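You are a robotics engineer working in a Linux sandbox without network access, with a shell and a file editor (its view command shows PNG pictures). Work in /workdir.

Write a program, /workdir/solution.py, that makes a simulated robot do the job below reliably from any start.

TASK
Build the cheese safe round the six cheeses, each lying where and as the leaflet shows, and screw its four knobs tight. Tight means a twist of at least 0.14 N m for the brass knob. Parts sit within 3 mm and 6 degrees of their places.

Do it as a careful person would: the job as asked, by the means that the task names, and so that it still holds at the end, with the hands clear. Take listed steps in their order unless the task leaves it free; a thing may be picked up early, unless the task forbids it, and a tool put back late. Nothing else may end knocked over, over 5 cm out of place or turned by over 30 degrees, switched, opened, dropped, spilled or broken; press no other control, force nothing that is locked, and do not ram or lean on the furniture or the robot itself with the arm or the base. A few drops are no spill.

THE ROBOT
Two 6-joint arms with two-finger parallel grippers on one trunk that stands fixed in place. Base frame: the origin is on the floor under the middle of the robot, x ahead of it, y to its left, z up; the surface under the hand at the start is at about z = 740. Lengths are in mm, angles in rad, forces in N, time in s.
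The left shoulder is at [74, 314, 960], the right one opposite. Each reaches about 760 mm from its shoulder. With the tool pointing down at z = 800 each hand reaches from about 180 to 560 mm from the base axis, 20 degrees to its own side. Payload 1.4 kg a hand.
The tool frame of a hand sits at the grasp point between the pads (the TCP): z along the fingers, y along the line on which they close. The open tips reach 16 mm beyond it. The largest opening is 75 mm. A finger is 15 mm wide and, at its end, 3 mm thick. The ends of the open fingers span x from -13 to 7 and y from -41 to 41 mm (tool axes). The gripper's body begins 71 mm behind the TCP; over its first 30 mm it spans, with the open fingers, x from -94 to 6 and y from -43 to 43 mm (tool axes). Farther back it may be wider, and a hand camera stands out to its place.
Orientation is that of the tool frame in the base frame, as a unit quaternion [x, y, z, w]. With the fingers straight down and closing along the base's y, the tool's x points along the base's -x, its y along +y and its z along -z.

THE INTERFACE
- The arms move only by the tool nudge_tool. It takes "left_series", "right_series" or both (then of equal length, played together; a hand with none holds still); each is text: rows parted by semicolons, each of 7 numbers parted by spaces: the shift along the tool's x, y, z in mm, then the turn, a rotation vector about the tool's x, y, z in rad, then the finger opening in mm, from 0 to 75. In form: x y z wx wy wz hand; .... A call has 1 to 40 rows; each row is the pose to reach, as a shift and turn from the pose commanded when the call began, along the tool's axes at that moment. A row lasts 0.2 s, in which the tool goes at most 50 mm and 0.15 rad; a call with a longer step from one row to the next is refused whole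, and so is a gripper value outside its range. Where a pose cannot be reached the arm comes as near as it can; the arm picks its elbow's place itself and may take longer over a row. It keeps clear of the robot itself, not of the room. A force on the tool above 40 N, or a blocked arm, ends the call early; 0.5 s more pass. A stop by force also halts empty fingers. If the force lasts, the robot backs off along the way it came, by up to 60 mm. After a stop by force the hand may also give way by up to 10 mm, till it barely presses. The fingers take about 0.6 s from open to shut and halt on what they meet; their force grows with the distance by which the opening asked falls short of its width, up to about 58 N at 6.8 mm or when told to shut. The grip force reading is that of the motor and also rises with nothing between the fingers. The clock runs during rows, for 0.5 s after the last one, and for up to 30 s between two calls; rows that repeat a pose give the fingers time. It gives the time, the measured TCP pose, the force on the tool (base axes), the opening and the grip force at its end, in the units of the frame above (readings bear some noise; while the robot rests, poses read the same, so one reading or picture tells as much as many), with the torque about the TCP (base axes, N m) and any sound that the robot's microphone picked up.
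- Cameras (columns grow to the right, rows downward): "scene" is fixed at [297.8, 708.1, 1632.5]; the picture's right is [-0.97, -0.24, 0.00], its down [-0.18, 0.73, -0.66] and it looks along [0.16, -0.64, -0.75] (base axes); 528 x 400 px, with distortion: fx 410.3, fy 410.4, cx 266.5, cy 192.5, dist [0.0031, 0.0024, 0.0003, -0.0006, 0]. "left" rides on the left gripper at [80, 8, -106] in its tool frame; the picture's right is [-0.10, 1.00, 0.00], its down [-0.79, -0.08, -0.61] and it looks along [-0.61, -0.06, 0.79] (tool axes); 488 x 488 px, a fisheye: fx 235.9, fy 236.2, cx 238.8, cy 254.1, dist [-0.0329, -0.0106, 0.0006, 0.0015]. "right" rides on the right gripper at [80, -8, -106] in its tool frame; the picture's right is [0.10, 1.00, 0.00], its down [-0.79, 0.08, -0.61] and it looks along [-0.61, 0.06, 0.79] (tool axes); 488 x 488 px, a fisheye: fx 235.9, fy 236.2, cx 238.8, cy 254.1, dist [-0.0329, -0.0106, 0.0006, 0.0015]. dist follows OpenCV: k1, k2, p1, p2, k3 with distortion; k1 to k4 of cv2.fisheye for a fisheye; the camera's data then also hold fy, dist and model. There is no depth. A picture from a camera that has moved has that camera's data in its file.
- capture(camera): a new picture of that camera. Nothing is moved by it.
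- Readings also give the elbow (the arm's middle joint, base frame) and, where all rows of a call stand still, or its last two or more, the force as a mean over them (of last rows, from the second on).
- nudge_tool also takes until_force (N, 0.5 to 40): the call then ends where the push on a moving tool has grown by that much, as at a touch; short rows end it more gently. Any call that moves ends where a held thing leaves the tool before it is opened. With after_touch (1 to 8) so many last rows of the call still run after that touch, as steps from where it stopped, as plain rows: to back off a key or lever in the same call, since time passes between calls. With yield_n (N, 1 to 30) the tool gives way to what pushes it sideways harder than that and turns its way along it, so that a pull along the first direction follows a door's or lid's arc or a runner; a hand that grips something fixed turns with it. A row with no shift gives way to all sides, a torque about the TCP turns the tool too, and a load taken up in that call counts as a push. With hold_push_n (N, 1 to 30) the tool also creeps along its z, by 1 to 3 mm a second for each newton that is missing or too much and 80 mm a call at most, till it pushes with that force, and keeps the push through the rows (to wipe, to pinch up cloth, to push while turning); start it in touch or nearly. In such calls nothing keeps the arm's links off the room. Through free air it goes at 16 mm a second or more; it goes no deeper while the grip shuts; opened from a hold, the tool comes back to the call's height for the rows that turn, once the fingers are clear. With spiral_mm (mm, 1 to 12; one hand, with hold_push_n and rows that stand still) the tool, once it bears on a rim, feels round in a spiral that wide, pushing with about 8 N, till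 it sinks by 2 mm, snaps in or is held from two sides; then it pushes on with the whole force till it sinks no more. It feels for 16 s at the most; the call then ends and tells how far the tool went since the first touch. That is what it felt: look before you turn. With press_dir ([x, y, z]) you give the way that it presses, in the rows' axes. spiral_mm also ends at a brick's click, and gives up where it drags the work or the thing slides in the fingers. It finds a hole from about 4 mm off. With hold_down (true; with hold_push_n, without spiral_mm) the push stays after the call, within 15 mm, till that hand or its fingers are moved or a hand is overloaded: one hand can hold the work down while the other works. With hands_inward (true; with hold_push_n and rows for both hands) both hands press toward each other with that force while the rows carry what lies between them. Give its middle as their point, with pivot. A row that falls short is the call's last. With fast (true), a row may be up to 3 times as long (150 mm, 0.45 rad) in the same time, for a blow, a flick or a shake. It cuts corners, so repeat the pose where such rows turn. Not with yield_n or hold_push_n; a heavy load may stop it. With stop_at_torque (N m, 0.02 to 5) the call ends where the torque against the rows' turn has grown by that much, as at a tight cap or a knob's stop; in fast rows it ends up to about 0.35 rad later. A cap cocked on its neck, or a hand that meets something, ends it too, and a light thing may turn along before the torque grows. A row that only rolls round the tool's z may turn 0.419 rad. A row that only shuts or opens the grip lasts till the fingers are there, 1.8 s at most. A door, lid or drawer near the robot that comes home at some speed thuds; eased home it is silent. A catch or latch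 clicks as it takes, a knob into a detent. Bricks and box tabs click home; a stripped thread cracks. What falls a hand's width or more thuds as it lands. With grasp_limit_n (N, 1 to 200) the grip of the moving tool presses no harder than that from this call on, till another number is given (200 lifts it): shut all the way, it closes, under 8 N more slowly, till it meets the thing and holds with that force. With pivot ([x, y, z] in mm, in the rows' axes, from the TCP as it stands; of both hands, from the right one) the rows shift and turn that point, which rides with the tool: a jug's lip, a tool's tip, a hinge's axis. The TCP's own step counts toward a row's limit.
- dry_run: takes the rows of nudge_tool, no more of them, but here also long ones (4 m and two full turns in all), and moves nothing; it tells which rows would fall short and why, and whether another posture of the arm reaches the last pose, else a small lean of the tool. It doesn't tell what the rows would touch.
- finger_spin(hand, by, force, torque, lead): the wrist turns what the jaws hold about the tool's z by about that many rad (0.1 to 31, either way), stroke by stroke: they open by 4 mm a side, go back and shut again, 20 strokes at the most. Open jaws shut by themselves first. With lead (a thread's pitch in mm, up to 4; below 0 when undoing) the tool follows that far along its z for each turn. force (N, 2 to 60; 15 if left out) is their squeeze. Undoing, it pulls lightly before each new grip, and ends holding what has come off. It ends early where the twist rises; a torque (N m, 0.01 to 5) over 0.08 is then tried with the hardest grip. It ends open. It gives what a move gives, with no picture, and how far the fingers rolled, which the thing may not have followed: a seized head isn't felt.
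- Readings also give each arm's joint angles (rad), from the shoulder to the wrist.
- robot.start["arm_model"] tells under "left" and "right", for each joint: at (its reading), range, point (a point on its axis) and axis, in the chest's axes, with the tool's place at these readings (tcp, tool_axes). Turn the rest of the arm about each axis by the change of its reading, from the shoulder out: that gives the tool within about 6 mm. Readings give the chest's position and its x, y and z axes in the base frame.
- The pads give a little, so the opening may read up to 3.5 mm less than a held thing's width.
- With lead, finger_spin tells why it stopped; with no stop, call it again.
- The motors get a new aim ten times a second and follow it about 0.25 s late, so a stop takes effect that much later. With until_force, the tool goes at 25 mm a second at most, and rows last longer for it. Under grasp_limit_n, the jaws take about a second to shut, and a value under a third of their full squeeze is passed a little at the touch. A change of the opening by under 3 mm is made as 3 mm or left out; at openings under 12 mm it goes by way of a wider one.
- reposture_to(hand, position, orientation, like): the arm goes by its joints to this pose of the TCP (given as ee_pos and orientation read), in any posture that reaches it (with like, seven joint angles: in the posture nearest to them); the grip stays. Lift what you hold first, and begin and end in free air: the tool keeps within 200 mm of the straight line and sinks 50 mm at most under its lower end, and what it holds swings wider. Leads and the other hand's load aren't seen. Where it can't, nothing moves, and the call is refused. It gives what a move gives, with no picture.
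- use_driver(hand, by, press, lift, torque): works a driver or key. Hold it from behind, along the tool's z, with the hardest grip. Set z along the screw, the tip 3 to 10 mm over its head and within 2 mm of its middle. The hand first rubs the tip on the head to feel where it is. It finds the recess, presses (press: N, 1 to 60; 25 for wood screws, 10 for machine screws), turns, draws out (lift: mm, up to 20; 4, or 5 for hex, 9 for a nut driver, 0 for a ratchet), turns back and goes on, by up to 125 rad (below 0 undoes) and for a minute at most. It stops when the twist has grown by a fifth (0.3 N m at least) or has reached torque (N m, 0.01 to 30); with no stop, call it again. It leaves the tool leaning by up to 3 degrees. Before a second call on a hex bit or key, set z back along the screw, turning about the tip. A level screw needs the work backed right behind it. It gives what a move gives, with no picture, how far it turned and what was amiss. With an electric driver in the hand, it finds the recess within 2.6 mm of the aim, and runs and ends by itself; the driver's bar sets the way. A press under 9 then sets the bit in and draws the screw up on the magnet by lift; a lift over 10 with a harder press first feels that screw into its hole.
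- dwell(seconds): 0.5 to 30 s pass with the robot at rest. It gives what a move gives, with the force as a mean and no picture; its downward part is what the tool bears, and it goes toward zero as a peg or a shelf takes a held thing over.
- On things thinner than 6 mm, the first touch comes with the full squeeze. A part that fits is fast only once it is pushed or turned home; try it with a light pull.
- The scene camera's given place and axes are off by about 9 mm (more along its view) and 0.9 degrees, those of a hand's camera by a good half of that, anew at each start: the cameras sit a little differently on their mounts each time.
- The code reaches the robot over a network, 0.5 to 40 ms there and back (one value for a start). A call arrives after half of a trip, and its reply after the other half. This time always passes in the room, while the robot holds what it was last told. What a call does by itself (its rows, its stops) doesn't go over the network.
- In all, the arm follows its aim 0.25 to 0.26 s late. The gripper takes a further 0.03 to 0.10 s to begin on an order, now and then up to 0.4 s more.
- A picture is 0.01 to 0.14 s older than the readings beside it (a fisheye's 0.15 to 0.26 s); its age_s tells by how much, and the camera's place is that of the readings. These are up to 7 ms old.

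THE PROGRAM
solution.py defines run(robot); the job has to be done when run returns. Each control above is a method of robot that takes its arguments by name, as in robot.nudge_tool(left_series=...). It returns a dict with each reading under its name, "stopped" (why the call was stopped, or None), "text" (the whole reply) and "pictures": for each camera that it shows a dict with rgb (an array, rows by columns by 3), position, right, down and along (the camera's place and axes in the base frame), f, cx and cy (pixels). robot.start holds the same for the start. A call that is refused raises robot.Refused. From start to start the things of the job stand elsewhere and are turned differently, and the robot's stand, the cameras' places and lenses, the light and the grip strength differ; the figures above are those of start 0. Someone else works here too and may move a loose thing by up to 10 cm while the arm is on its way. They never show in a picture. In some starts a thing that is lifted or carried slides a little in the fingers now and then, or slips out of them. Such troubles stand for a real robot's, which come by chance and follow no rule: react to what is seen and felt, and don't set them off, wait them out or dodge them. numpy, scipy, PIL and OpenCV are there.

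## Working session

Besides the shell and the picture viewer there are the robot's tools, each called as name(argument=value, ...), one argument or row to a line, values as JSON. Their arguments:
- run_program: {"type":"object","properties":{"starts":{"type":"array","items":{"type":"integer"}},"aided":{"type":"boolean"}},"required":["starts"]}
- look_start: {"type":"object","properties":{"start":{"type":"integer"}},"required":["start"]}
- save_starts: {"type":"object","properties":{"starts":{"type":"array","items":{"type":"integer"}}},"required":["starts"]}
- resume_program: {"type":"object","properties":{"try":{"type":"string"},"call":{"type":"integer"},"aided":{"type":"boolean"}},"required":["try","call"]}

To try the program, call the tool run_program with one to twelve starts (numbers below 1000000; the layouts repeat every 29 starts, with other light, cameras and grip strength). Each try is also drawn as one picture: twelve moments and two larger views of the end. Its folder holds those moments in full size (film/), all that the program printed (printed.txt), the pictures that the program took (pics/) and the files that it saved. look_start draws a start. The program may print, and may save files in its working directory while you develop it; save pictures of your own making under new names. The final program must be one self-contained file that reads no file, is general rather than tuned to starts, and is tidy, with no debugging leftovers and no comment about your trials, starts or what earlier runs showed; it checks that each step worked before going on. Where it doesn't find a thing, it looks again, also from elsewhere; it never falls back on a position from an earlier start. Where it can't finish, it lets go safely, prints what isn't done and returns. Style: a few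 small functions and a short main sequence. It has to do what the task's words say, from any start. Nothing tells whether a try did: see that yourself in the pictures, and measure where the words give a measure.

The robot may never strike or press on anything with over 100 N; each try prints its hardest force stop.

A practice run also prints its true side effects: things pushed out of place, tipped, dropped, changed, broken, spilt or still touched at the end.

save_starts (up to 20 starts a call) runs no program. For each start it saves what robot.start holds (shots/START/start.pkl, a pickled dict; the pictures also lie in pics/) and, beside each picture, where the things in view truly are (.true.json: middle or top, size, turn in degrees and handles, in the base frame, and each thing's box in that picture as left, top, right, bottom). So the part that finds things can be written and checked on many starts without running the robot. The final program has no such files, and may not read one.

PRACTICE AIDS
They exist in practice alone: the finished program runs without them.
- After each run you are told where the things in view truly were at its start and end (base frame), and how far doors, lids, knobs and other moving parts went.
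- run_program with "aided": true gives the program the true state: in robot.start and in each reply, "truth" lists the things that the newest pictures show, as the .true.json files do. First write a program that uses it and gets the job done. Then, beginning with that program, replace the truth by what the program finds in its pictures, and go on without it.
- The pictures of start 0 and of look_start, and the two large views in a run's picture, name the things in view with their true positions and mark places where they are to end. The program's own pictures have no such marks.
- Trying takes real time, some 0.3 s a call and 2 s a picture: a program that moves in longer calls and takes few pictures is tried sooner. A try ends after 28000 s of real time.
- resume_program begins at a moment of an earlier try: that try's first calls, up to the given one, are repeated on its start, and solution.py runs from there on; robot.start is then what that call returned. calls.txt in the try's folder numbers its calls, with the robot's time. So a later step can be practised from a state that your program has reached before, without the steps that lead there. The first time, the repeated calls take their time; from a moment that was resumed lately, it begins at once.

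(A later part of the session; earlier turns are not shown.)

```bash
cd /workdir && cat src/c_belief.py
```

```text
# ---------------------------------------------------------------- what is known, and how pictures improve it

def spread(*values):
    """Six standard deviations from three in mm and three in degrees."""
    return np.array(values, float) * (1, 1, 1, DEG, DEG, DEG)


def lying(shift, turn):
    return spread(shift, shift, 0.25, 0.15, 0.15, turn)


class Belief:
    """The mean and covariance of all small unknown errors: of the arms, the cameras and the things."""

    def __init__(self):
        self.mean, self.cov = np.zeros(0), np.zeros((0, 0))
        self.things, self.arms, self.table = [], [], np.all(np.abs(GRID - (470, -50)) < (340, 600), 2)

    def add(self, sigma):
        index = slice(len(self.mean), len(self.mean) + len(sigma))
        self.mean, self.cov = np.pad(self.mean, (0, len(sigma))), np.pad(self.cov, (0, len(sigma)))
        self.loosen(index, sigma)
        return index

    def loosen(self, index, sigma):
        self.cov = self.cov.copy()
        self.cov[index, index] += np.diag(np.square(sigma))

    def reset(self, index, sigma):
        self.mean[index] = self.cov[index] = self.cov[:, index] = 0
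        self.loosen(index, sigma)

    def learn(self, slope, surprise, sigma):
        """Takes in one measurement that grows with the unknowns by `slope`."""
        gain = self.cov @ slope / (slope @ self.cov @ slope + sigma ** 2)
        self.mean, self.cov = self.mean + gain * surprise, self.cov - np.outer(gain, slope @ self.cov)

    def bodies(self):
        known = [t for t in self.things if t.known and getattr(t.parent, "known", True)]
        return known + [part for arm in self.arms for part in arm.parts]


class Frame:
    """An uncertain pose that rides on a parent frame (None: the room)."""

    def __init__(self, belief, kind=None):
        self.belief, self.kind, self.shape, self.index = belief, kind, SHAPES.get(kind), belief.add(np.zeros(6))
        self.parent, self.pivot, self.rest, self.known = None, np.eye(4), np.eye(4), False
        self.trail, self.losses = [], 0

    def put(self, parent, local, sigma, pivot=None):
        self.parent, self.pivot, self.known = parent, local if pivot is None else pivot, True
        self.rest = inv(self.pivot) @ local
        self.belief.reset(self.index, sigma)
        return self

    def loosen(self, sigma):
        self.belief.loosen(self.index, sigma)

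    def lose(self):
        """Notes that a thing has to be looked for, and where it was last."""
        self.trail, self.losses = self.trail[-1:] + [self.pose()], self.losses + 1
        self.put(None, self.pose(), np.zeros(6)).known = False

    def local(self):
        return self.pivot @ twist(self.belief.mean[self.index]) @ self.rest

    def pose(self):
        return self.local() if self.parent is None else self.parent.pose() @ self.local()

    def middle(self):
        return apply(self.pose(), self.shape.middle)

    def top(self):
        return apply(self.pose(), self.shape.cloud)[:, 2].max()

    def tilt(self):
        return np.arccos(np.clip(self.pose()[2, 2], -1, 1))

    def jacobian(self):
        """How the frame moves in the room (as a twist) with each unknown."""
        J = np.zeros((6, len(self.belief.mean))) if self.parent is None else self.parent.jacobian()
        G = self.pose() @ inv(self.rest)
        R = G[:3, :3]
        J[:, self.index] = np.block([[R, np.cross(G[:3, 3], R.T).T], [0 * R, R]])
        return J

    def rides_on(self, frame):
        return self is frame or (self.parent is not None and self.parent.rides_on(frame))

    def with_riders(self):
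        return [t for t in self.belief.things if t is self or (t.known and t.rides_on(self))]


def capped(turns, limit=0.15):
    return turns / np.maximum(np.abs(turns).max(-1, keepdims=True) / limit, 1)


class Linkage:
    """An arm whose true joint angles differ from the readings.

    They do so by offsets, by sag, by slack that comes and goes, and by a trim: turns of the joints, capped in size,
    that shift the tool so that the readings are about true where the hand points down ahead of the shoulder.
    """

    OFFSET = np.array([0.35, 0.35, 0.4, 3.8, 1.6, 3.5]) * DEG
    SAG = np.array([0.0, 0.05, 0.04, 0.3, 0.45, 0.3]) * DEG
    SLACK = np.array([0.13, 0.08, 0.1, 0.2, 0.2, 0.3]) * DEG

    def __init__(self, belief, side, q, mount):
        self.belief, self.side, self.q, self.mount, self.tints = belief, side, q, mount, []
        self.offset, self.sag, self.slack, self.trim = (
            belief.add(sigma) for sigma in (self.OFFSET, 0.7 * self.SAG, self.SLACK, (3, 2.5, 3)))
        self.foot, self.camera = Frame(belief), Frame(belief).put(self, mount, spread(4, 4, 5, 0.4, 0.4, 0.4))
        self.parts = [Frame(belief, kind).put(self, np.eye(4), np.zeros(6)) for kind in ("finger+", "finger-", "palm")]
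        self.foot.put(None, np.eye(4), spread(1.5, 1.5, 1.5, 0.25, 0.35, 0), pose((60, 300 * side, 920)))
        belief.mean[self.foot.index] = spread(0, 0, 0, 0, -0.85, 0)
        tie = np.eye(len(belief.mean))
        tie[self.trim, self.offset] = -motions(*chain(side, ik(side, pose((400, 300 * side, 800), DOWN))))[:3]
        belief.cov = tie @ belief.cov @ tie.T
        self.set_reading(q, 75.0)
        belief.arms.append(self)

    def set_reading(self, q, width):
        b, keep = self.belief, np.exp(-np.abs(q - self.q).sum() / 0.6)
        b.mean[self.slack] *= keep
        b.cov[self.slack] *= keep
        b.cov[:, self.slack] *= keep
        b.cov[self.slack, self.slack] += np.diag(self.SLACK ** 2 * (1 - keep ** 2))
        self.q, self.width, self.cache = q, width, (None, None)
        for finger, sign in zip(self.parts, (1, -1)):
            finger.pivot = pose(sign * width / 2 * EY)

    def error(self, q):
        """How far the joints truly lie from these readings, and how that grows with the sag and with the trim."""
        x, links = self.belief.mean, chain(self.side, q)
        load = gravity(*links)
        trims = capped((x[self.trim] + np.eye(4, 3)) @ np.linalg.inv(motions(*links) + 1e-9 * np.eye(6))[:, :3].T)
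        return x[self.offset] + x[self.slack] + (self.SAG + x[self.sag]) * load + trims[3], load, trims[:3] - trims[3]

    def links_at(self, q):
        """The true joint points, joint axes and tool pose for some readings."""
        F, (points, axes, T) = self.foot.pose(), chain(self.side, q + self.error(q)[0])
        return apply(F, points), axes @ F[:3, :3].T, F @ T

    def links(self):
        if self.cache[0] != self.belief.mean.tobytes():
            self.cache = self.belief.mean.tobytes(), self.links_at(self.q)
        return self.cache[1]

    def pose(self):
        return self.links()[2]

    def jacobian(self):
        (points, axes, _), (_, load, trims) = self.links(), self.error(self.q)
        J, S = self.foot.jacobian(), motions(points, axes, np.eye(4))
        J[:, self.offset], J[:, self.slack], J[:, self.sag], J[:, self.trim] = S, S, S * load, S @ trims.T
        return J

    def rides_on(self, frame):
        return self is frame


def link_balls(points, axes):
    """Centres and radii of balls that cover an arm from its shoulder to its wrist."""
    upper, fore = np.linspace(points[1], points[2], 6), np.linspace(points[2], points[3], 7)
    return np.vstack([upper, fore, points[4], points[4] + 45 * unit(np.cross(points[4] - points[3], axes[3]))]), 45.0


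def tone(rgb):
    """Log brightness, log red over blue, and greenness."""
    r, g, b = np.moveaxis(np.log(rgb + 10), -1, 0)
    return np.stack([np.log(rgb.mean(-1) + 10), r - b, g - (r + b) / 2], -1)


class Picture:
    """A fisheye picture, with the readings of both arms at its time."""

    def __init__(self, data, arm):
        self.arm, self.readings = arm, [(a.q, a.width) for a in arm.belief.arms]
        self.focal, self.centre = np.array([data["f"], data["fy"]]), np.array([data["cx"] + 1.3, data["cy"] + 0.3])
        self.dist, self.raw = data["dist"], data["rgb"]
        self.rgb = cv2.GaussianBlur(self.raw.astype(np.float32), (0, 0), 0.6)
        tones = tone(self.rgb[20:230:3, 60:430:3]).reshape(-1, 3)
        arm.tints.append(np.percentile(tones[tones[:, 0] >= np.median(tones[:, 0]), 1], 20))
        self.cast = np.array([0, np.median(arm.tints) + 0.29, 0])

    def recall(self):
        """Sets the arms' models as they stood for this picture."""
        for arm, reading in zip(self.arm.belief.arms, self.readings):
            arm.set_reading(*reading)
        return self

    def project(self, X):
        r = np.hypot(X[..., 0], X[..., 1]) + 1e-9
        angle = np.arctan2(r, X[..., 2])
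        bent = angle * np.polyval([*self.dist[::-1], 1], np.minimum(angle, 1.5) ** 2)
        return X[..., :2] * (bent / r)[..., None] * self.focal + self.centre

    def shows(self, uv):
        return np.linalg.norm(uv - 243.5, axis=-1) < 233

    def tones(self, rgb):
        return tone(rgb) - self.cast * np.clip((252 - rgb.max(-1, keepdims=True)) / 20, 0, 1)

    def colours(self, uv):
        return cv2.remap(self.rgb, uv.astype(np.float32), None, cv2.INTER_CUBIC).clip(0, 255)


def cast_rays(picture, rays, owner=None, solid=None):
    """Distance, paint and upward share of the normal of what each ray meets first, its own solid aside."""
    belief, eye = picture.arm.belief, picture.arm.camera.pose()[:3, 3]
    depth = np.where(rays[:, 2] < -0.05, (TABLE - eye[2]) / np.minimum(rays[:, 2], -0.05), 1e4)
    on_table = belief.table[cells(eye + depth[:, None] * rays)]
    paint, upward = np.where(on_table, PAINT["table"], PAINT["vague"]), np.ones(len(rays))
    for body in belief.bodies():
        T = body.pose()
        origin, local = apply(inv(T), eye), rays @ T[:3, :3]
        for k, s in enumerate(body.shape.solids):
            to_centre = s.centre - origin
            near = np.maximum(local @ to_centre, 0) ** 2 > to_centre @ to_centre - s.radius ** 2
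            near = np.flatnonzero(near if owner is None else near & ((owner != id(body)) | (solid != k)))
            if len(near):
                t, normal = s.hit(origin, local[near])
                first = t < depth[near]
                near = near[first]
                depth[near], paint[near], upward[near] = t[first], s.paint, normal[first] @ T[2, :3]
    for arm in belief.arms:
        if arm is not picture.arm:
            centres, radius = link_balls(*arm.links()[:2])
            t = rays @ (centres - eye).T
            t = np.where((t > 0) & (np.sum((centres - eye) ** 2, 1) - t ** 2 < radius ** 2), t, np.inf).min(1)
            paint[t < depth] = PAINT["vague"]
            depth = np.minimum(depth, t)
    return depth, paint, upward


def expected(paint, upward):
    tones = TONES[paint]
    tones[:, 0] -= np.where(paint == PAINT["black"], 0, 0.7 * (1 - np.clip(upward, 0, 1)))
    return tones


def distinct(sides):
    """Whether the tones on the two sides of each edge differ enough to be sure that it shows."""
    return np.linalg.norm((sides[:, 0, :3] - sides[:, 1, :3]) / (0.3, 0.3, 0.15), axis=1) > 1


def visible_edges(picture, bodies, faint=False):
    """For each body, the edge points in view and the tones expected on their left and right."""
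    C, rows = picture.arm.camera.pose(), []
    for body in bodies:
        T, s = body.pose(), body.shape
        to_eye = apply(inv(T), C[:3, 3]) - s.points
        far = np.linalg.norm(to_eye, axis=1)
        left, right = np.sum(s.left * to_eye, 1) / far, np.sum(s.right * to_eye, 1) / far
        use = (np.maximum(left, right) > 0) & (s.crease | (np.minimum(left, right) < 0)) & (far < 750)
        use &= picture.shows(picture.project(apply(inv(C) @ T, s.points))) & (s.paint != PAINT["vague"])
        i = np.flatnonzero(use)
        rows.append((i, np.full(len(i), id(body)), s.solid[i], s.paint[i], -unit(to_eye[i]) @ T[:3, :3].T, far[i],
                     np.column_stack([left[i], right[i]]), np.column_stack([s.left[i], s.right[i]]).reshape(-1, 2, 3) @ T[2, :3]))
    index, owner, solid, paint, rays, far, facing, upward = map(np.concatenate, zip(*rows))
    depth, behind, behind_up = cast_rays(picture, rays, owner, solid)
    sides = np.stack([expected(np.where(facing[:, k] > 0, paint, behind),
                               np.where(facing[:, k] > 0, upward[:, k], behind_up)) for k in (0, 1)], 1)
    sliver = (facing.min(1) > 0) & (facing.min(1) < 0.12)
    seen = (depth > far - 2.0) & (distinct(sides) | faint) & ~sliver
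    seen &= (behind != PAINT["vague"]) | (depth > far + 10) | (facing.min(1) > 0)
    return {b: (index[m], sides[m]) for b in bodies for m in [seen & (owner == id(b))] if m.sum() >= 6}


def edges_in_view(picture, bodies):
    return sum(len(index) for index, _ in visible_edges(picture, bodies).values())


def edge_geometry(picture, body, index):
    """Where edge points fall in the picture, the edges' normals there, and how they shift with a twist of the body."""
    C, T = picture.arm.camera.pose(), body.pose()
    X = apply(T, body.shape.points[index])
    seen = apply(inv(C), X)
    uv = picture.project(seen)
    slope = (picture.project(seen[:, None] + 0.01 * C[:3, :3]) - uv[:, None]) / 0.01
    along = unit(np.einsum("ni,nij->nj", body.shape.along[index] @ T[:3, :3].T, slope))
    normal = along[:, ::-1] * (-1, 1)
    g = np.einsum("nij,nj->ni", slope, normal)
    return uv, normal, np.hstack([g, np.cross(X, g)])


def search_edges(picture, uv, normal, sides, sigma):
    """The likeliest edge on each normal: its offset in pixels and the belief in it."""
    reach = int(2.5 * sigma.max()) + 2
    steps = np.arange(-2 * reach - 4, 2 * reach + 5) / 2
    profile = picture.colours(uv[:, None] + steps[:, None] * normal[:, None])
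    tones, steps = picture.tones(profile), steps[4:-4]
    rise = np.linalg.norm(profile[:, 2:] - profile[:, :-2], axis=2)
    before, here, after = rise[:, 2:-4], rise[:, 3:-3], rise[:, 4:-2]
    offset = steps + 0.25 * np.clip((after - before) / np.maximum(2 * here - before - after, 1e-6), -1, 1)
    offset -= 0.2 * np.tanh(2 * (tones[:, :-8, 0] - tones[:, 8:, 0]))
    strength = (here / (profile[:, 4:-4].mean(2) + 25) / 0.1) ** 2
    misfit = sum(np.minimum((((t - sides[:, k, None, :3]) / sides[:, k, None, 3:]) ** 2).sum(2), 9)
                 for k, t in enumerate((tones[:, :-8], tones[:, 8:])))
    chance = ((here > before) & (here >= after)) * strength / (1 + strength) * np.exp(-misfit / 4)
    chance *= np.exp(-0.5 * (offset / sigma[:, None]) ** 2)
    best = np.arange(len(uv)), chance.argmax(1)
    return offset[best], chance[best] / (chance.sum(1) + 0.04)


def fit(picture, bodies, rounds=7, widest=12.0, jolt=0.0):
    """Fits the bodies' edges to the picture, updates the belief, and tells how well each body matched (0 to 1)."""
    belief, camera = picture.arm.belief, picture.arm.camera
    prior, scores, cov = belief.mean, {}, belief.cov
    belief.mean = prior + jolt
    for n in range(rounds):
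        if n in (0, rounds // 2, rounds - 2):
            edges = visible_edges(picture, bodies, n == rounds - 2)
        H, pull, eye = np.zeros_like(cov), np.zeros_like(prior), camera.jacobian()
        for body, (index, sides) in edges.items():
            uv, normal, J = edge_geometry(picture, body, index)
            A = body.jacobian() - eye
            doubt = np.sqrt(np.maximum(np.sum(J @ (A @ belief.cov @ A.T) * J, 1), 0))
            sigma = np.hypot(0.7, np.minimum(doubt, widest) * max(0, 1 - n / (rounds - 2.0)) ** 2)
            offset, weight = search_edges(picture, uv, normal, sides, sigma)
            scores[body] = weight[distinct(sides)].sum() / max(distinct(sides).sum(), 1), distinct(sides).sum()
            weight *= min(1, 25 / (weight.sum() + 1e-6)) / (0.6 * sigma) ** 2
            H += A.T @ (J.T * weight) @ J @ A
            pull += A.T @ (J.T @ (weight * offset))
        cov = np.linalg.solve(np.eye(len(H)) + belief.cov @ H, belief.cov)
        belief.mean = prior + cov @ (pull + H @ (belief.mean - prior))
    belief.cov = (cov + cov.T) / 2
    return scores


def overall(scores):
    return sum(match * n for match, n in scores) / (sum(n for _, n in scores) + 3)


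def best_fit(picture, bodies, tries, enough=0.7):
    """Fits from several starting points, drawn from the belief, till one matches well."""
    belief, rng, results = picture.arm.belief, np.random.default_rng(0), []
    mean, cov = belief.mean, belief.cov
    while len(results) < tries and not (results and results[-1][0] > enough):
        belief.mean, belief.cov = mean, cov
        jolt = rng.multivariate_normal(0 * mean, cov, check_valid="ignore") if results else 0.0
        scores = fit(picture, bodies, 12, 8 if results else 12, jolt)
        results.append((overall(scores.values()), belief.mean, belief.cov))
    match, belief.mean, belief.cov = max(results, key=lambda result: result[0])
    return match
```

```bash
cd /workdir && cat src/d_find.py
```

```text
# ---------------------------------------------------------------- finding things

CELL = 3.0
GRID = np.stack(np.meshgrid(np.arange(90, 880, CELL), np.arange(-760, 690, CELL), indexing="ij"), -1)
TURNS = {"knob": 12, "white": 12, "yellow": 12, "square": 4, "pyramid": 4, "heart": 1, "post": 1}  # else two look alike
NEAR_TURNS = {"post": 4, "post rack": 2, "panel rack": 2}  # so many turns look nearly alike
FALLS = {  # how a thing can lie other than upright: tipped by so many degrees, after a turn by so many
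    "knob": [(90, 0), (180, 0)], "white": [(90, 0)], "yellow": [(90, 0)], "square": [(90, 0)],
    "pyramid": [(113, 0), (180, 0)], "heart": [(90, 45), (90, 270)], "log": [(a, 0) for a in range(60, 181, 24)],
    "post": [(30, 0), (60, 0), (90, 0)], **dict.fromkeys(PANELS, [(25, 90), (55, 90), (90, 90)])}
Guess = namedtuple("Guess", "pose sigma bonus")
Offer = namedtuple("Offer", "worth match kind guess pose")


def cells(P):
    """The cells of the grid under some points."""
    index = np.int32((P[..., :2] - GRID[0, 0]) / CELL + 0.5).clip(0, np.array(GRID.shape[:2]) - 1)
    return index[..., 0], index[..., 1]


def covered(things, T=None):
    """The cells under some things, or under one in another pose."""
    mask = np.zeros(GRID.shape[:2], np.uint8)
    for thing in things:
        corners = np.column_stack(cells(apply(thing.pose() if T is None else T, thing.shape.box))[::-1])
        cv2.fillConvexPoly(mask, cv2.convexHull(np.int32(corners)), 1)
    return mask > 0


def distances(mask):
    """How far each cell of the grid lies inside a mask."""
    return cv2.distanceTransform(np.uint8(mask), cv2.DIST_L2, 3) * CELL


def heights(things):
    """A map of how high the table and the tops of some things are."""
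    tops = np.full(GRID.shape[:2], TABLE)
    for thing in things:
        top = apply(thing.pose(), thing.shape.solids[0].rings[-1, 0])[2] if thing.kind in SLABS else thing.top()
        tops = np.maximum(tops, top * (distances(covered([thing])) > 5))
    return tops


def resting(shape, R=np.eye(3)):
    """The pose in which a turned shape touches the plane z = 0, with its middle over the origin."""
    return pose(-np.append((R @ shape.middle)[:2], (shape.cloud @ R[2]).min()), R)


def toppled(shape, T, ground):
    """A pose set down on uneven ground as it is, and, if that lowers it, tilted as far as it would fall."""
    turns = np.vstack([(0, 0), *(disc(a * DEG, n=16) for a in range(3, 41, 3))])
    poses = np.array([pose(apply(T, shape.middle), rot((a, b, 0)) @ T[:3, :3]) for a, b in turns]) @ pose(-shape.middle)
    P = placed(shape.cloud, poses)
    lift = (ground[cells(P)] - P[..., 2]).max(1)
    return [shifted(poses[k], lift[k] * EZ) for k in sorted({0, (lift + 4 * np.hypot(*turns.T)).argmin()})]


def hidden_by(picture, bodies):
    """The pixels that these bodies or the other arm cover."""
    C, mask = picture.arm.camera.pose(), np.zeros(picture.raw.shape[:2], np.uint8)
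    clouds = [apply(inv(C) @ b.pose(), s.rings.reshape(-1, 3)) for b in bodies for s in b.shape.solids if len(s.rings) > 1]
    for arm in picture.arm.belief.arms:
        if arm is not picture.arm:
            centres, radius = link_balls(*arm.links()[:2])
            clouds += [c + radius * np.vstack([np.eye(3), -np.eye(3)]) for c in apply(inv(C), centres)]
    for X in clouds:
        if np.linalg.norm(X.mean(0)) > 50 and X[:, 2].min() > -40:
            X = X[::len(X) // 40 + 1]
            cv2.fillConvexPoly(mask, cv2.convexHull(np.int32(picture.project((X[:, None] + X).reshape(-1, 3)))), 1)
    return cv2.dilate(mask, np.ones((3, 3))) > 0


def like_paint(tones, paint):
    return 1 / (1 + (np.sum(((tones - TONES[paint, :3]) / TONES[paint, 3:] / (1.8, 1.3, 1.3)) ** 2, -1) / 6) ** 2)


def like_table(tones, clear):
    """How much each pixel looks like the table, in the light or in shadow."""
    blues = tones[clear & (np.abs(tones[..., 1] + 0.3) < 0.12) & (tones[..., 0] > 4)]
    light, blue, green = np.median(np.vstack([blues, TONES[PAINT["table"], :3]]), 0)
    dark = 10 / np.exp(tones[..., 0])
    misfit = ((np.maximum(tones[..., 1] - blue * (1 - dark + 10 / np.exp(light)), 0) / (0.08 + 0.3 * dark)) ** 2
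              + ((tones[..., 2] - green) / (0.04 + 0.2 * dark)) ** 2 + (np.maximum(tones[..., 0] - light, 0) / 0.25) ** 4)
    return 1 / (1 + (misfit / 4) ** 2)


def top_view(thing, rest):
    """Marks (x, y, height, paint) on a resting thing and its riders as seen from above, and on the table round it."""
    cloud = apply(rest, thing.shape.points)
    low, high = cloud.min(0)[:2] - 14, cloud.max(0)[:2] + 14
    step = np.clip((high - low).max() / 60, 1, 3)
    xy = np.stack(np.meshgrid(*(np.arange(a, b, step) for a, b in zip(low, high)), indexing="ij"), -1)
    height, paint = np.zeros(xy.shape[:2]), np.zeros(xy.shape[:2], np.uint8)
    rays = unit(np.dstack([xy, np.full(xy.shape[:2], -1e5)])).reshape(-1, 3)
    for part in thing.with_riders():
        T = inv(part.pose()) @ thing.pose() @ inv(rest)
        for solid in part.shape.solids:
            z = 1e5 + (solid.hit(apply(T, 1e5 * EZ), rays @ T[:3, :3].T)[0] * rays[:, 2]).reshape(height.shape)
            paint[z > height], height = solid.paint, np.maximum(height, z)
    depth, away = (cv2.distanceTransform(np.uint8(m), cv2.DIST_L2, 3) * step for m in (paint > 0, paint == 0))
    marks, some = np.dstack([xy, np.round(height / 8) * 8, paint]), np.random.default_rng(0).permutation
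    rim = (depth > 2) & ((depth < 10) | (paint == PAINT["mat"]) | (height > 100))
    rim &= (paint != PAINT["hole"]) & (paint != PAINT["vague"]) & ((paint != PAINT["brass"]) | (height.max() < 100))
    inside = np.vstack([some(marks[(paint == p) & rim])[:60] for p in np.unique(paint[rim])])
    around = some(marks[(away > 3) & (away < 9)])[:50]
    around[:, 2] = np.round(min(cloud[:, 2].max(), 56) / 12) * 8
    return ([(x, y, z, int(p)) for x, y, z, p in group] for group in (inside, around))


class Overhead:
    """Maps from above: how much each spot, at a given height, looks like a given paint in some pictures.

    Pixels that the known things account for are left out.
    """

    def __init__(self, pictures):
        bodies = pictures[0].arm.belief.bodies()
        standing = [b for b in bodies if not isinstance(b.parent, Linkage)]
        slabs = [b for b in standing if b.kind in SLABS]
        self.ground, self.tops, self.views, self.maps = heights(slabs), heights(standing), [], {}
        for picture in pictures:
            C, tones = picture.recall().arm.camera.pose(), picture.tones(picture.rgb)
            clear = picture.shows(np.moveaxis(np.indices(tones.shape[:2]), 0, 2))
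            clear &= ~hidden_by(picture, [b for b in bodies if b not in slabs])
            for slab in slabs:
                clear &= ~hidden_by(picture, [slab]) | np.all([like_paint(tones, p) < 0.3 for p in set(slab.shape.paint)], 0)
            self.views.append((picture, C, np.float32(np.dstack([tones, like_table(tones, clear), clear]))))

    def likeness(self, paint, height):
        if (paint, height) not in self.maps:
            total, weights = 0.005 * (paint == PAINT["table"]), 0.01
            for picture, C, layers in self.views:
                X = np.float32(apply(inv(C), np.dstack([GRID, self.ground + height])))
                far, seen = np.linalg.norm(X, axis=2), cv2.remap(layers, np.float32(picture.project(X)), None, 1)
                weight, table = seen[..., 4] * (350 / far) ** 3 * (C[2, 3] - TABLE) / far, seen[..., 3]
                like = 1.4 * table if paint == PAINT["table"] else (1 - table ** 2) * like_paint(seen[..., :3], paint)
                total, weights = total + weight * like, weights + weight
            self.maps[paint, height] = np.float32(np.minimum(total / weights, 1))
        return self.maps[paint, height]

    def table_top(self, things):
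        """Where the table's top is, with all that lies on it."""
        seen = cv2.morphologyEx(np.uint8(self.likeness(PAINT["table"], 0) > 0.5), cv2.MORPH_OPEN, np.ones((3, 3)))
        _, labels, stats, _ = cv2.connectedComponentsWithStats(seen)
        top = (labels == 1 + stats[1:, -1].argmax()) | covered(things)
        ends = top[:, np.abs(GRID[0, :, 1]) > 470].sum(1)  # between the ends, the robot's stand is as blue as the table
        top[:np.flatnonzero(ends[:100] < ends[100:150].mean() / 2).max(initial=0) + 1] = top[:, [0, -1]] = False
        return cv2.morphologyEx(np.pad(np.uint8(top), 20), cv2.MORPH_CLOSE, np.ones((35, 35)))[20:-20, 20:-20] > 0

    def candidates(self, thing, allowed, count, fall=(0, 0)):
        """The poses at which the maps look most like the thing, upright or fallen, and how much they do."""
        rest = resting(thing.shape, rot(fall[0] * DEG * EY) @ rot(fall[1] * DEG * EZ))
        inside, around = top_view(thing, rest)
        folds = 1 if fall[0] % 180 else TURNS.get(thing.kind, 2)
        yaws = np.arange(0, 360 / folds if folds < 12 else 1, 4 if np.ptp(thing.shape.box, axis=0).max() > 120 else 12) * DEG

        def match(marks, yaw):
            total = np.zeros(np.add(GRID.shape[:2], 120), np.float32)
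            for x, y, height, paint in marks:
                i, j = 60 - np.round(rot(yaw * EZ)[:2, :2] @ (x, y) / CELL).astype(int)
                total[i:i + len(GRID), j:j + GRID.shape[1]] += self.likeness(paint, height)
            return total[60:-60, 60:-60] / len(marks)
        scores = np.empty((len(yaws), *allowed.shape), np.float32)
        for k, yaw in enumerate(yaws):
            scores[k] = (match(inside, yaw) * match(around, yaw)) ** 2 * allowed
        for _ in range(count):
            k, i, j = np.unravel_index(scores.argmax(), scores.shape)
            if scores[k, i, j] > 0.02:
                yield flat(*GRID[i, j], self.ground[i, j], yaws[k]) @ rest, scores[k, i, j]
            turn = np.abs(np.angle(np.exp(1j * folds * (yaws - yaws[k])))) / folds
            scores[turn < 0.5, max(i - 5, 0):i + 6, max(j - 5, 0):j + 7] = 0

    def standing(self, thing, count, sigma=lying(3, 5)):
        """Guesses at where a thing stands upright on the table."""
        others = [t for t in thing.belief.things if t.known and t.parent is None]
        free = ~covered(others) & (self.table_top(others) | (thing.kind in SLABS))
        return [Guess(T, sigma, 0.3 * likeness) for T, likeness in self.candidates(thing, free, count + 3)]

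    def anywhere(self, thing, count, allowed):
        """Guesses at where and how a thing has come to lie."""
        found = [option for fall in [(0, 0)] + FALLS.get(thing.kind, [])
                 for option in self.candidates(thing, allowed, count + (3 if thing.kind == "knob" else 2), fall)]
        found += [(flat(*(T[:2, 3] + aside), 0, yaw_of(T)), 0) for T in thing.trail[-1:] for aside in [0, *disc(10, n=6)]]
        guesses = []
        for T, likeness in found:
            bonus = 0.1 * likeness - 0.03 * (T[2, 2] < 0.9)
            poses = toppled(thing.shape, T, self.tops)
            if likeness or not poses[1:]:
                guesses.append(Guess(T if likeness else poses[0], lying(4, 6), bonus))
            if poses[1:]:
                guesses += [Guess(leaning, spread(4, 4, 4, 8, 8, 6), bonus - 0.04) for leaning in poses]
        return guesses


def try_pose(thing, guess, pictures):
    """Fits a thing from a guessed pose in the pictures that show it best, and tells how well it matched."""
    T, group, worth = guess.pose, thing.with_riders(), []
    thing.put(None, T, guess.sigma, flat(*apply(T, thing.shape.middle)[:2], T[2, 3], yaw_of(T)))
    for picture in pictures:
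        far = np.linalg.norm(picture.recall().arm.camera.pose()[:3, 3] - T[:3, 3])
        worth.append(edges_in_view(picture, group) / far ** 2)
    best = [pictures[i] for i in np.argsort(worth)[::-1][:3] if worth[i] > 0]
    effort = (12, 12) if guess.sigma[0] > 10 else (7, 5)
    return overall([score for picture in best for score in fit(picture.recall(), group, *effort).values()])


def offers_for(thing, guesses, pictures):
    """How well each guess turns out, the best first; the belief stays as it was."""
    belief, offers = thing.belief, []
    for guess in guesses:
        saved = belief.mean.copy(), belief.cov.copy()
        match = try_pose(thing, guess, pictures)
        offers.append(Offer(match + guess.bonus, match, thing.kind, guess, thing.pose()))
        (belief.mean, belief.cov), thing.known = saved, False
    return sorted(offers, key=lambda offer: -offer.worth)


def find(things, pictures, least, guesser=Overhead.standing, **options):
    """Looks for things in some pictures; the best matches claim their places first."""
    for thing in things:
        thing.known = False
    if not things or not pictures:
        return
    overhead, offers = Overhead(pictures), []
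    for kind in dict.fromkeys(t.kind for t in things):
        thing, *more = [t for t in things if t.kind == kind]
        first, n = offers_for(thing, guesser(overhead, thing, 1 + len(more), **options), pictures), NEAR_TURNS.get(kind, 0)
        turned = [o.guess._replace(pose=o.pose @ flat(0, 0, 0, 2 * np.pi * k / n)) for o in first[:4] for k in range(n)]
        second = offers_for(thing, turned, pictures)
        offers += first + second + offers_for(thing, [o.guess._replace(pose=o.pose) for o in second[:4]], pictures)
    for offer in sorted(offers, key=lambda offer: -offer.worth):
        thing = next((t for t in things if t.kind == offer.kind and not t.known), None)
        rivals = [t.middle() for t in things[0].belief.things if t.known and (t in things or t.kind == offer.kind)]
        if thing and offer.match > least and all(np.linalg.norm(p - apply(offer.pose, thing.shape.middle)) > 19 for p in rivals):
            try_pose(thing, offer.guess, pictures)
    note("  offers", [(o.kind, round(o.match, 2), o.pose[:3, 3].round(), round(np.arccos(o.pose[2, 2] * .99999) / DEG), round(yaw_of(o.pose) / DEG)) for o in sorted(offers, key=lambda o: -o[0])[:5] if len(things) < 4])
```

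```bash
cd /workdir && cat src/e_motion.py src/f_plan.py
```

```text
# ---------------------------------------------------------------- moving the arms

class Trouble(Exception):
    """A step did not go as planned."""


class Hopeless(Exception):
    """The job can't be finished."""


def eased(n):
    t = np.arange(1, n + 1) / n
    return t - np.sin(2 * np.pi * t) / (4 * np.pi)


def play(moves, rest=1, **options):
    """Sends a row for each commanded pose of one or both arms; tells whether the torque asked for ended them."""
    moves = {arm: np.array([*aims] + [aims[-1]] * rest) for arm, aims in moves.items()}
    first = next(iter(moves))
    for k in range(0, len(moves[first]), 40):
        for arm, aims in moves.items():
            rows = np.round([(*D[:3, 3], *rotvec(D[:3, :3]), arm.opening) for D in inv(arm.aim) @ aims[k:k + 40]], 5)
            options[arm.hand + "_series"] = "; ".join(" ".join("%.5f" % v for v in row) for row in rows)
        reply = first.robot.nudge_tool(**options)
        for arm in first.belief.arms:
            arm.read(reply)
        stopped = reply["stopped"] or ("out of reach" in reply["text"] and "a pose was out of reach")
        for arm, aims in moves.items():
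            arm.aim = aims[k:k + 40][-1]
            if stopped:
                arm.aim_anew()
        if stopped and "torque" in stopped:
            return True
        if stopped:
            first.blocked += [] if "left the tool" in stopped else [moves[first][-1]]
            raise Trouble(stopped)
    return False


class Arm(Linkage):
    """One arm. Poses given to it are true poses in the room; `aim` is the command, in the terms of its readings."""

    def __init__(self, robot, belief, hand):
        self.robot, self.hand, self.side, self.opening = robot, hand, SIDE[hand], 75.0
        self.aim, self.reply, self.blocked = self.as_read(robot.start), robot.start, []
        self.held, self.held_width = None, 0.0
        mount = inv(self.aim) @ self.camera_of(robot.start["pictures"][hand])
        super().__init__(belief, self.side, ik(self.side, self.aim), mount)

    @staticmethod
    def camera_of(data):
        return pose(data["position"], np.column_stack([data["right"], data["down"], data["along"]]))

    def as_read(self, reply):
        return pose(reply[self.hand + "_ee_pos"], fk(self.side, np.delete(reply[self.hand + "_joint angles"], 2))[:3, :3])

    def read(self, reply):
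        self.reply = reply
        self.set_reading(ik(self.side, self.as_read(reply)), reply[self.hand + "_width"])

    def aim_anew(self):
        """Makes the present pose the command, which a stop has left a little unsure."""
        self.aim = fk(self.side, self.q)
        try:
            self.read(self.robot.reposture_to(
                hand=self.hand, position=self.aim[:3, 3].tolist(), like=self.reply[self.hand + "_joint angles"],
                orientation=Rotation.from_matrix(self.aim[:3, :3]).as_quat().tolist()))
            note("  aim anew", self.hand, brief(inv(self.aim) @ fk(self.side, self.q)), self.reply["text"].split("\n")[-1])
        except self.robot.Refused as refusal:
            print("The %s arm keeps its command: %s" % (self.hand, refusal))

    def reach(self, T):
        """How far one or many poses lie inside the arm's limits and clear of the robot's chest."""
        wrist = np.maximum(T[..., :3, :] @ (-44, 0, -166.3, 1) - (130, np.inf, 900), 0)
        x, T = self.belief.mean, inv(self.foot.pose()) @ T
        true = ik(self.side, T)
        q = true - x[self.offset] - capped(true - ik(self.side, shifted(T, -x[self.trim])))
        return np.min([leeway(true) + 0.02, leeway(q), 2 * (1.2 - q[..., 0]), np.linalg.norm(wrist, axis=-1) / 100 - 1.05], 0)

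    def joints_for(self, T):
        q = true = ik(self.side, inv(self.foot.pose()) @ T)
        for _ in range(6):
            q = true - self.error(np.maximum(q, (-9, -9, FORE_BEND + 0.05, -9, -9, -9)))[0]
        return q

    def aim_for(self, T, push=(0, 0, 0)):
        """The command that holds the tool at a pose while it pushes with some force."""
        q = self.joints_for(T)
        return fk(self.side, q + push @ motions(*self.links_at(q))[:3] / 1000 / STIFFNESS)

    def commanded(self):
        """The true pose that the command stands for."""
        return self.links_at(ik(self.side, self.aim))[2]

    def lag(self):
        """How far the tool trails its command."""
        return (self.commanded() - self.pose())[:3, 3]

    def check_lag(self):
        if np.linalg.norm(self.lag()) > 12:
            self.blocked.append(self.commanded())
            raise Trouble("something is in the way of the %s hand" % self.hand)

    def has_dropped(self):
        return self.held is not None and self.width < 0.6 * self.held_width

    def follow(self, path, speed=1.0, **options):
        """Goes smoothly along a path of closely spaced joint angles."""
        poses = [fk(self.side, q) for q in path]
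        steps = np.column_stack([[*map(gap, poses, poses[1:])], np.abs(np.diff(path, axis=0))]) / ((45,) + (0.14,) * 7)
        rows = np.cumsum([0, *steps.max(1)])
        times = eased(int(1.5 * rows[-1] / speed) + 2) * rows[-1]
        path = np.transpose([np.interp(times, rows, v) for v in path.T])
        return play({self: [fk(self.side, q) for q in path]}, fast=speed > 1, **options)

    def glide(self, aim, step=12.0, **options):
        """Changes the command along a straight line, by about `step` mm a row."""
        d, a = gap(self.aim, aim)
        return play({self: [between(self.aim, aim, t) for t in eased(int(max(d / step, a / 0.08)) + 2)]}, **options)

    def line(self, T, step=12.0, **options):
        return self.glide(self.aim_for(T), step, **options)

    def nudge(self, shift, turn=(0, 0, 0), step=12.0, **options):
        """Changes the command by a shift and a turn in the room's axes."""
        T = self.commanded()
        return self.line(pose(T[:3, 3] + shift, rot(turn) @ T[:3, :3]), step, **options)

    def miss(self, T):
        """The shift and the turn that would bring the tool to a pose."""
        here = self.pose()
        return T[:3, 3] - here[:3, 3], rotvec(T[:3, :3] @ here[:3, :3].T)

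    def settle(self, T, tolerance=0.8, tries=3):
        for _ in range(tries):
            shift, turn = self.miss(T)
            if np.hypot(np.linalg.norm(shift), 70 * np.linalg.norm(turn)) < tolerance:
                break
            self.check_lag()
            self.nudge(0.7 * shift, 0.7 * turn)

    def open(self, width):
        self.opening = float(np.clip(width, 0, 75))
        play({self: [self.aim]}, rest=0)

    def grip(self, force):
        self.opening = 0.0
        play({self: [self.aim]}, rest=1, grasp_limit_n=force)

    def look(self):
        data = self.robot.capture(camera=self.hand)["pictures"][self.hand]
        self.set_reading(ik(self.side, self.camera_of(data) @ inv(self.mount)), self.width)
        return Picture(data, self)


# ---------------------------------------------------------------- grasps

LIFT = {"post": 24, "short": 21, "long": 21}  # how far a thing has to come straight up as it is taken
DROP = {"post": 30, "short": 120, "long": 120, "shelf": 50, "roof": 32, "knob": 22}  # and to go down to its place
FORCE = {"post": 40, "short": 25, "long": 25, "shelf": 30, "roof": 45, "knob": 42, **dict.fromkeys(CHEESES, 3.5)}
FINGER_GAP = 5.0
UPRIGHT = 8 * DEG


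class Grasps(namedtuple("Grasps", "kind pick held width cost")):
    """One or many ways to hold a thing: tool poses in its frame, as it is taken and once it is lifted."""

    def only(self, index):
        return Grasps(self.kind, *(column[index] for column in self[1:]))

    def taking(self, arm, T, terrain=None):
        """What it costs to take the thing by each grasp, from one pose or from many."""
        tools = T[..., None, :, :] @ self.pick
        return self.cost + awkwardness(arm, tools, self.width + 2 * FINGER_GAP, LIFT.get(self.kind, 10), terrain)

    def leaving(self, arm, goals, terrain=None, rise=None):
        return awkwardness(arm, goals @ self.held, self.width + 6, rise or DROP.get(self.kind, 35), terrain)


def pinch(point, yaw, tilt, lean=0.0):
    """The tool pose that puts the pads' ends round a point."""
    return pose(point, tool_frame(yaw * DEG, tilt * DEG, lean * DEG)) @ pose(-10 * EZ)


def side_grasps(height, sides, tilts=range(-20, 61, 10), skews=(0,)):
    """Grasps across upright sides, each given as (yaw, width, x, y). A skewed grasp turns the thing as it shuts."""
    for (yaw, width, x, y), half_turn, tilt, skew in itertools.product(sides, (0, 180), (*tilts, 45, 55), skews):
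        point = (x, y, max(height, 4.2 + 6 * np.cos(tilt * DEG) + 6.5 * abs(np.sin(tilt * DEG)), 20 * (tilt == 55)))
        yield (pinch(point, yaw + half_turn + skew, tilt), pinch(point, yaw + half_turn, tilt),
               width * (1 + abs(skew) / 75), ((tilt - 15) / 30) ** 2 + abs(skew) / 4 + 10 * (tilt == 55))


def round_grasps(height, width):
    return side_grasps(height, [(yaw, width, 0, 0) for yaw in range(0, 180, 15)])


def log_grasps():
    for yaw, tilt, lean, y in itertools.product((90, 270), range(-20, 51, 10), range(-24, 25, 12), (0, -11, 11)):
        tool = pose((0, y, 13.2), rot(lean * DEG * EY)) @ pinch((0, 0, 1.8 + abs(lean) / 5), yaw, tilt)
        yield tool, tool, 32, ((tilt - 15) / 30) ** 2 + (lean / 10) ** 2 + abs(y) / 20


def panel_grasps():
    """Pinches on the top bar. They lean no more than a panel can in the rack without jamming."""
    for yaw, tilt, lean, x in itertools.product((0, 180), range(-20, 61, 10), (0, -2.5, 2.5), (0, -25, 25)):
        point = (x, 0, PANEL_HEIGHT - 12)
        yield (pose(point, rot(lean * DEG * EX)) @ pinch((0, 0, 0), yaw, tilt), pinch(point, yaw, tilt), 8,
               ((tilt - 15) / 30) ** 2 + abs(lean) / 4 + abs(x) / 12)


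def base_grasps(depth=8):
    """Pinches on the base's walls, with the corner of one fingertip wedged in a socket."""
    for (x, y), yaw, tilt in itertools.product(CORNERS, range(0, 360, 90), range(15, 51, 5)):
        out = np.sign((x, y)) * 14.25 * ((1, 0) if yaw % 180 else (0, 1))
        corner = flat(x + out[0], y + out[1], BASE_TOP - depth, yaw * DEG) @ pose(depth * (np.tan(min(tilt, 45) * DEG) - 1) * EX)
        tool = corner @ pose(R=tool_frame(0, tilt * DEG)) @ pose((-6, 0, -16))
        yield tool, tool, 11.5, ((tilt - 35) / 12) ** 2


def rack_grasps():
    """Pinches on the wall of the panel rack, with one finger in an outer slot; a short panel leaves its ends free."""
    for x, side, yaw, tilt, lean in itertools.product((-78, -40, 0, 40, 78), (-1, 1), (0, 180), (10, 25, 42, 52), range(-30, 31, 6)):
        tips = pose((x, side * (70.5 - abs(lean) / 12), RACK_TOP - 5), rot(lean * DEG * EX))
        tool = tips @ pinch((0, 0, 0), yaw, tilt) @ pose(-6 * EZ)
        yield tool, tool, 14, (lean / 12) ** 2 + (x / 50) ** 2 + 3 * (tilt > 45)


GRASPS = {kind: Grasps(kind, *map(np.array, zip(*grasps))) for kind, grasps in {
    "white": round_grasps(13, 46), "yellow": round_grasps(11, 46), "knob": round_grasps(11, 22),
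    "roof": round_grasps(21, 23), "log": log_grasps(), "short": panel_grasps(), "long": panel_grasps(),
    "square": side_grasps(10, [(0, 46, 0, 0), (90, 46, 0, 0)], skews=(0, -20, 20)),
    "pyramid": side_grasps(9, [(0, 46, 0, 0), (90, 46, 0, 0)], skews=(0, -20, 20)),
    "heart": side_grasps(10, [(90, 50, 0, 8)], skews=(0, -20, 20)),
    "shelf": side_grasps(SHELF_TOP - 8, [(0, 49, 0, 0)]),
    "post": side_grasps(POST_HEIGHT - 28, [(0, 26, 0, 0), (90, 26, 0, 0)]),
    "base": base_grasps(), "panel rack": rack_grasps()}.items()}


def across(height, width, count=2, axis=EZ):
    return [((0, 0, height), rot(k * np.pi / count * axis) @ EX, width) for k in range(count)]


def panel_pinches(half):
    """By the faces of the frame, or by the edges of a bar with a fingertip on the gauze."""
    faces = [(x, 0, z) for x in (12 - half, -30, 0, 30, half - 12) for z in (12, 54, 96) if z != 54 or abs(x) > 30]
    return [(point, EY, 8) for point in faces] + [((x, 0, PANEL_HEIGHT - 6.5), EZ, 13) for x in (-25, 0, 25)]


PINCHES = {  # where a fallen thing can be pinched: a point, the line on which the fingers close, and the width
    "knob": across(12, 22, 12), "white": across(17, 46, 12), "yellow": across(13, 46, 12), "square": across(12, 46),
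    "pyramid": across(9, 46), "log": across(13, 32, 15, EY), "roof": across(24, 23, 12),
    "heart": [((0, 8, 12), EX, 50), ((5, 3, 12), unit(EY + EX), 44), ((-5, 3, 12), unit(EY - EX), 44)],
    "post": across(55, 26) + across(75, 26) + across(95, 26), "shelf": [((0, 0, SHELF_TOP - 8), EY, 49)],
    "short": panel_pinches(67), "long": panel_pinches(92)}


def rescue_grasps(thing):
    """Grasps from above on a thing that has fallen."""
    up, shape = thing.pose()[2, :3], thing.shape
    for (point, line, width), flip, tilt in itertools.product(PINCHES[thing.kind], (1, -1), range(-35, 56, 5)):
        y, z, by_edges = flip * line, unit(line * (line @ up) - up), thing.kind in PANELS and line is EZ
        back = 15 + 6.5 * abs(np.tan(tilt * DEG)) if by_edges else 10
        tool = pose(point, np.column_stack([np.cross(y, z), y, z]) @ rot(-tilt * DEG * EY)) @ pose(-back * EZ)
        free = SHAPES["palm"].distance(apply(inv(tool), shape.cloud)).min() > 5
        if free and abs(line @ up) < (0.55 if by_edges else 0.92):
            lever = np.linalg.norm(point - shape.middle)
            yield tool, tool, width, ((tilt - 10) / 40) ** 2 + 6 * (line @ up) ** 2 + lever / 40 + 2 * (back - 10)


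def grasps_for(thing):
    if thing.tilt() < UPRIGHT:
        return GRASPS[thing.kind]
    rows = list(rescue_grasps(thing))
    if not rows:
        raise Hopeless("the %s lies so that it can't be taken" % thing.kind)
    return Grasps(thing.kind, *map(np.array, zip(*rows)))


# ---------------------------------------------------------------- room to move

MARGINS = (1, 2, 4, 7, 12, 20)


class Terrain:
    """Height maps, a cell to the mm, of all that stands in the room; each is widened by one of the margins."""

    def __init__(self, fixed, things):
        top = fixed.copy()
        solids = [apply(t.pose(), s.rings.reshape(-1, 3)) for t in things for s in t.shape.solids if len(s.rings) > 1]
        for P in sorted(solids, key=lambda P: P[:, 2].max()):
            cv2.fillConvexPoly(top, cv2.convexHull(np.int32(P[:, 1::-1] - GRID[0, 0, ::-1] + 0.5)), P[:, 2].max())
        self.maps = [cv2.dilate(top, cv2.getStructuringElement(cv2.MORPH_ELLIPSE, (2 * m + 1,) * 2)) for m in MARGINS]

    def clearance(self, P, drop=0.0):
        """The widest margin that each cloud of points keeps, if they all sank by `drop`."""
        i, j = (np.clip(P[..., k] - GRID[0, 0, k] + 0.5, 0, self.maps[0].shape[k] - 1).astype(int) for k in (0, 1))
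        return np.take((0, *MARGINS), sum((top[i, j] < P[..., 2] - drop).all(-1) for top in self.maps))


def hand_cloud(opening):
    """Points on the hand for one or many openings."""
    clouds = [SHAPES[kind].cloud for kind in ("finger+", "finger-", "palm")]
    side = np.repeat([0.5, -0.5, 0], [len(c) for c in clouds])
    return np.vstack(clouds) + np.multiply.outer(opening, side)[..., None] * EY


HAND_SAG = np.clip(0.06 * np.linalg.norm(hand_cloud(0) - 16 * EZ, axis=1), 0.5, 8)


def above(tools, by):
    """Poses drawn back from grasps: upward along the pads, and a little along the fingers."""
    return shifted(tools, by * unit(EZ - tools[..., :3, 1] * tools[..., 2:3, 1] - 0.8 * tools[..., :3, 2]))


def retreat(arm, T, by):
    """The pose drawn back from a grasp by this much, or as far as the arm reaches."""
    tools = np.array([above(T, part * by) for part in np.linspace(0.1, 1, 10)])
    return tools[max(np.minimum.accumulate(arm.reach(tools) > 0.03).sum() - 1, 0)]


def awkwardness(arm, tools, opening, rise, terrain=None):
    """A cost for each tool pose that grows near the arm's limits and near obstacles; infinite where it won't do."""
    margin = np.min([arm.reach(T) for T in (tools, shifted(tools, rise * EZ), above(tools, 35))], 0)
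    cost = np.where(margin > 0.05, 0.15 / np.maximum(margin, 0.05), np.inf)
    for T in arm.blocked:
        cost += 4 * (np.linalg.norm((tools - T)[..., :3, :] * (200, 200, 200, 1), axis=(-1, -2)) < 130)
    if terrain:
        fits = np.isfinite(cost)
        cloud = hand_cloud(np.broadcast_to(opening, cost.shape)[fits])
        room = np.min([terrain.clearance(placed(cloud, T), HAND_SAG) for T in (tools[fits], above(tools[fits], 20))], 0)
        cost[fits] += np.where(room > 0, 8 / np.maximum(room, 1), np.inf)
    return cost


def arm_balls(arm, q):
    """Centres of balls of 50 mm radius that cover an arm and its hand."""
    points, axes, T = arm.links_at(q)
    hand = [(-44, 0, -125), (-44, 0, -75), (-10, 0, -30), (25, 0, -125), (85, 0, -120)]
    return np.vstack([link_balls(points, axes)[0], apply(T, hand)])


def path_room(arm, path, terrain):
    """The least clearance along a path, as a share of what is wanted there; less is wanted near its ends."""
    tools, cloud = np.array([arm.links_at(q)[2] for q in path]), hand_cloud(max(arm.width, arm.opening))
    if arm.held:
        cloud = np.vstack([cloud, apply(arm.held.local(), arm.held.shape.cloud)])
    P = placed(cloud, tools)
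    at_ends = np.max([m * (terrain.clearance(P[[0, -1]], m) >= m) for m in MARGINS], 0)
    wanted = np.min(0.12 * np.linalg.norm(P[:, None] - P[[0, -1]], axis=3).max(2) + 0.5 * at_ends, 1)
    share = terrain.clearance(P, np.minimum(wanted, 15)[:, None]) / np.clip(wanted, 0.1, 12)
    for other in arm.belief.arms:
        if other is not arm:
            mine = np.concatenate([P[:, ::8], [arm_balls(arm, q) for q in path]], 1)
            apart = np.linalg.norm(mine[:, :, None] - arm_balls(other, other.q), axis=3).min(2) - 50
            apart[:, P[:, ::8].shape[1]:] -= 50
            share = np.minimum(share, apart.min(1) / np.clip(wanted, 0.1, 25))
    return share[wanted > 1.5].min(initial=1)


def route(arm, goal, terrain):
    """A smooth path in joint space to a pose; it rises over what is in the way."""
    ends, rng = np.array([ik(arm.side, arm.aim), arm.joints_for(goal)]), np.random.default_rng(len(arm.blocked))
    t, best = np.linspace(0, 1, 41)[:, None], (0, None)
    blend = np.array([1, 5, 10, 10, 5, 1]) * t ** np.arange(6) * (1 - t) ** np.arange(5, -1, -1)
    for n in range(80):
        vias = []
        for q in ends:
            T, rise = fk(arm.side, q), min(25 * n, 260) * rng.uniform(0.2, 1)
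            inward = unit(((60, 300 * arm.side, 0) - T[:3, 3]) * (1, 1, 0))
            aside = inward * rng.uniform(-0.1, 0.7) + np.append(rng.normal(0, 0.25, 2), 0) * (n > 10)
            via = ik(arm.side, shifted(T, rise * (EZ + aside)))
            vias += [np.clip(via, Q_LOW + (0, 0, 0.35, 0, 0, 0), Q_HIGH - 0.03)] * 2
        path = blend @ [ends[0], *vias, ends[1]]
        best = max(best, (path_room(arm, path, terrain), path), key=lambda option: option[0])
        if best[0] > 0.95 - n / 100:
            return best[1]
    raise Trouble("no free path for the %s arm" % arm.hand)
```

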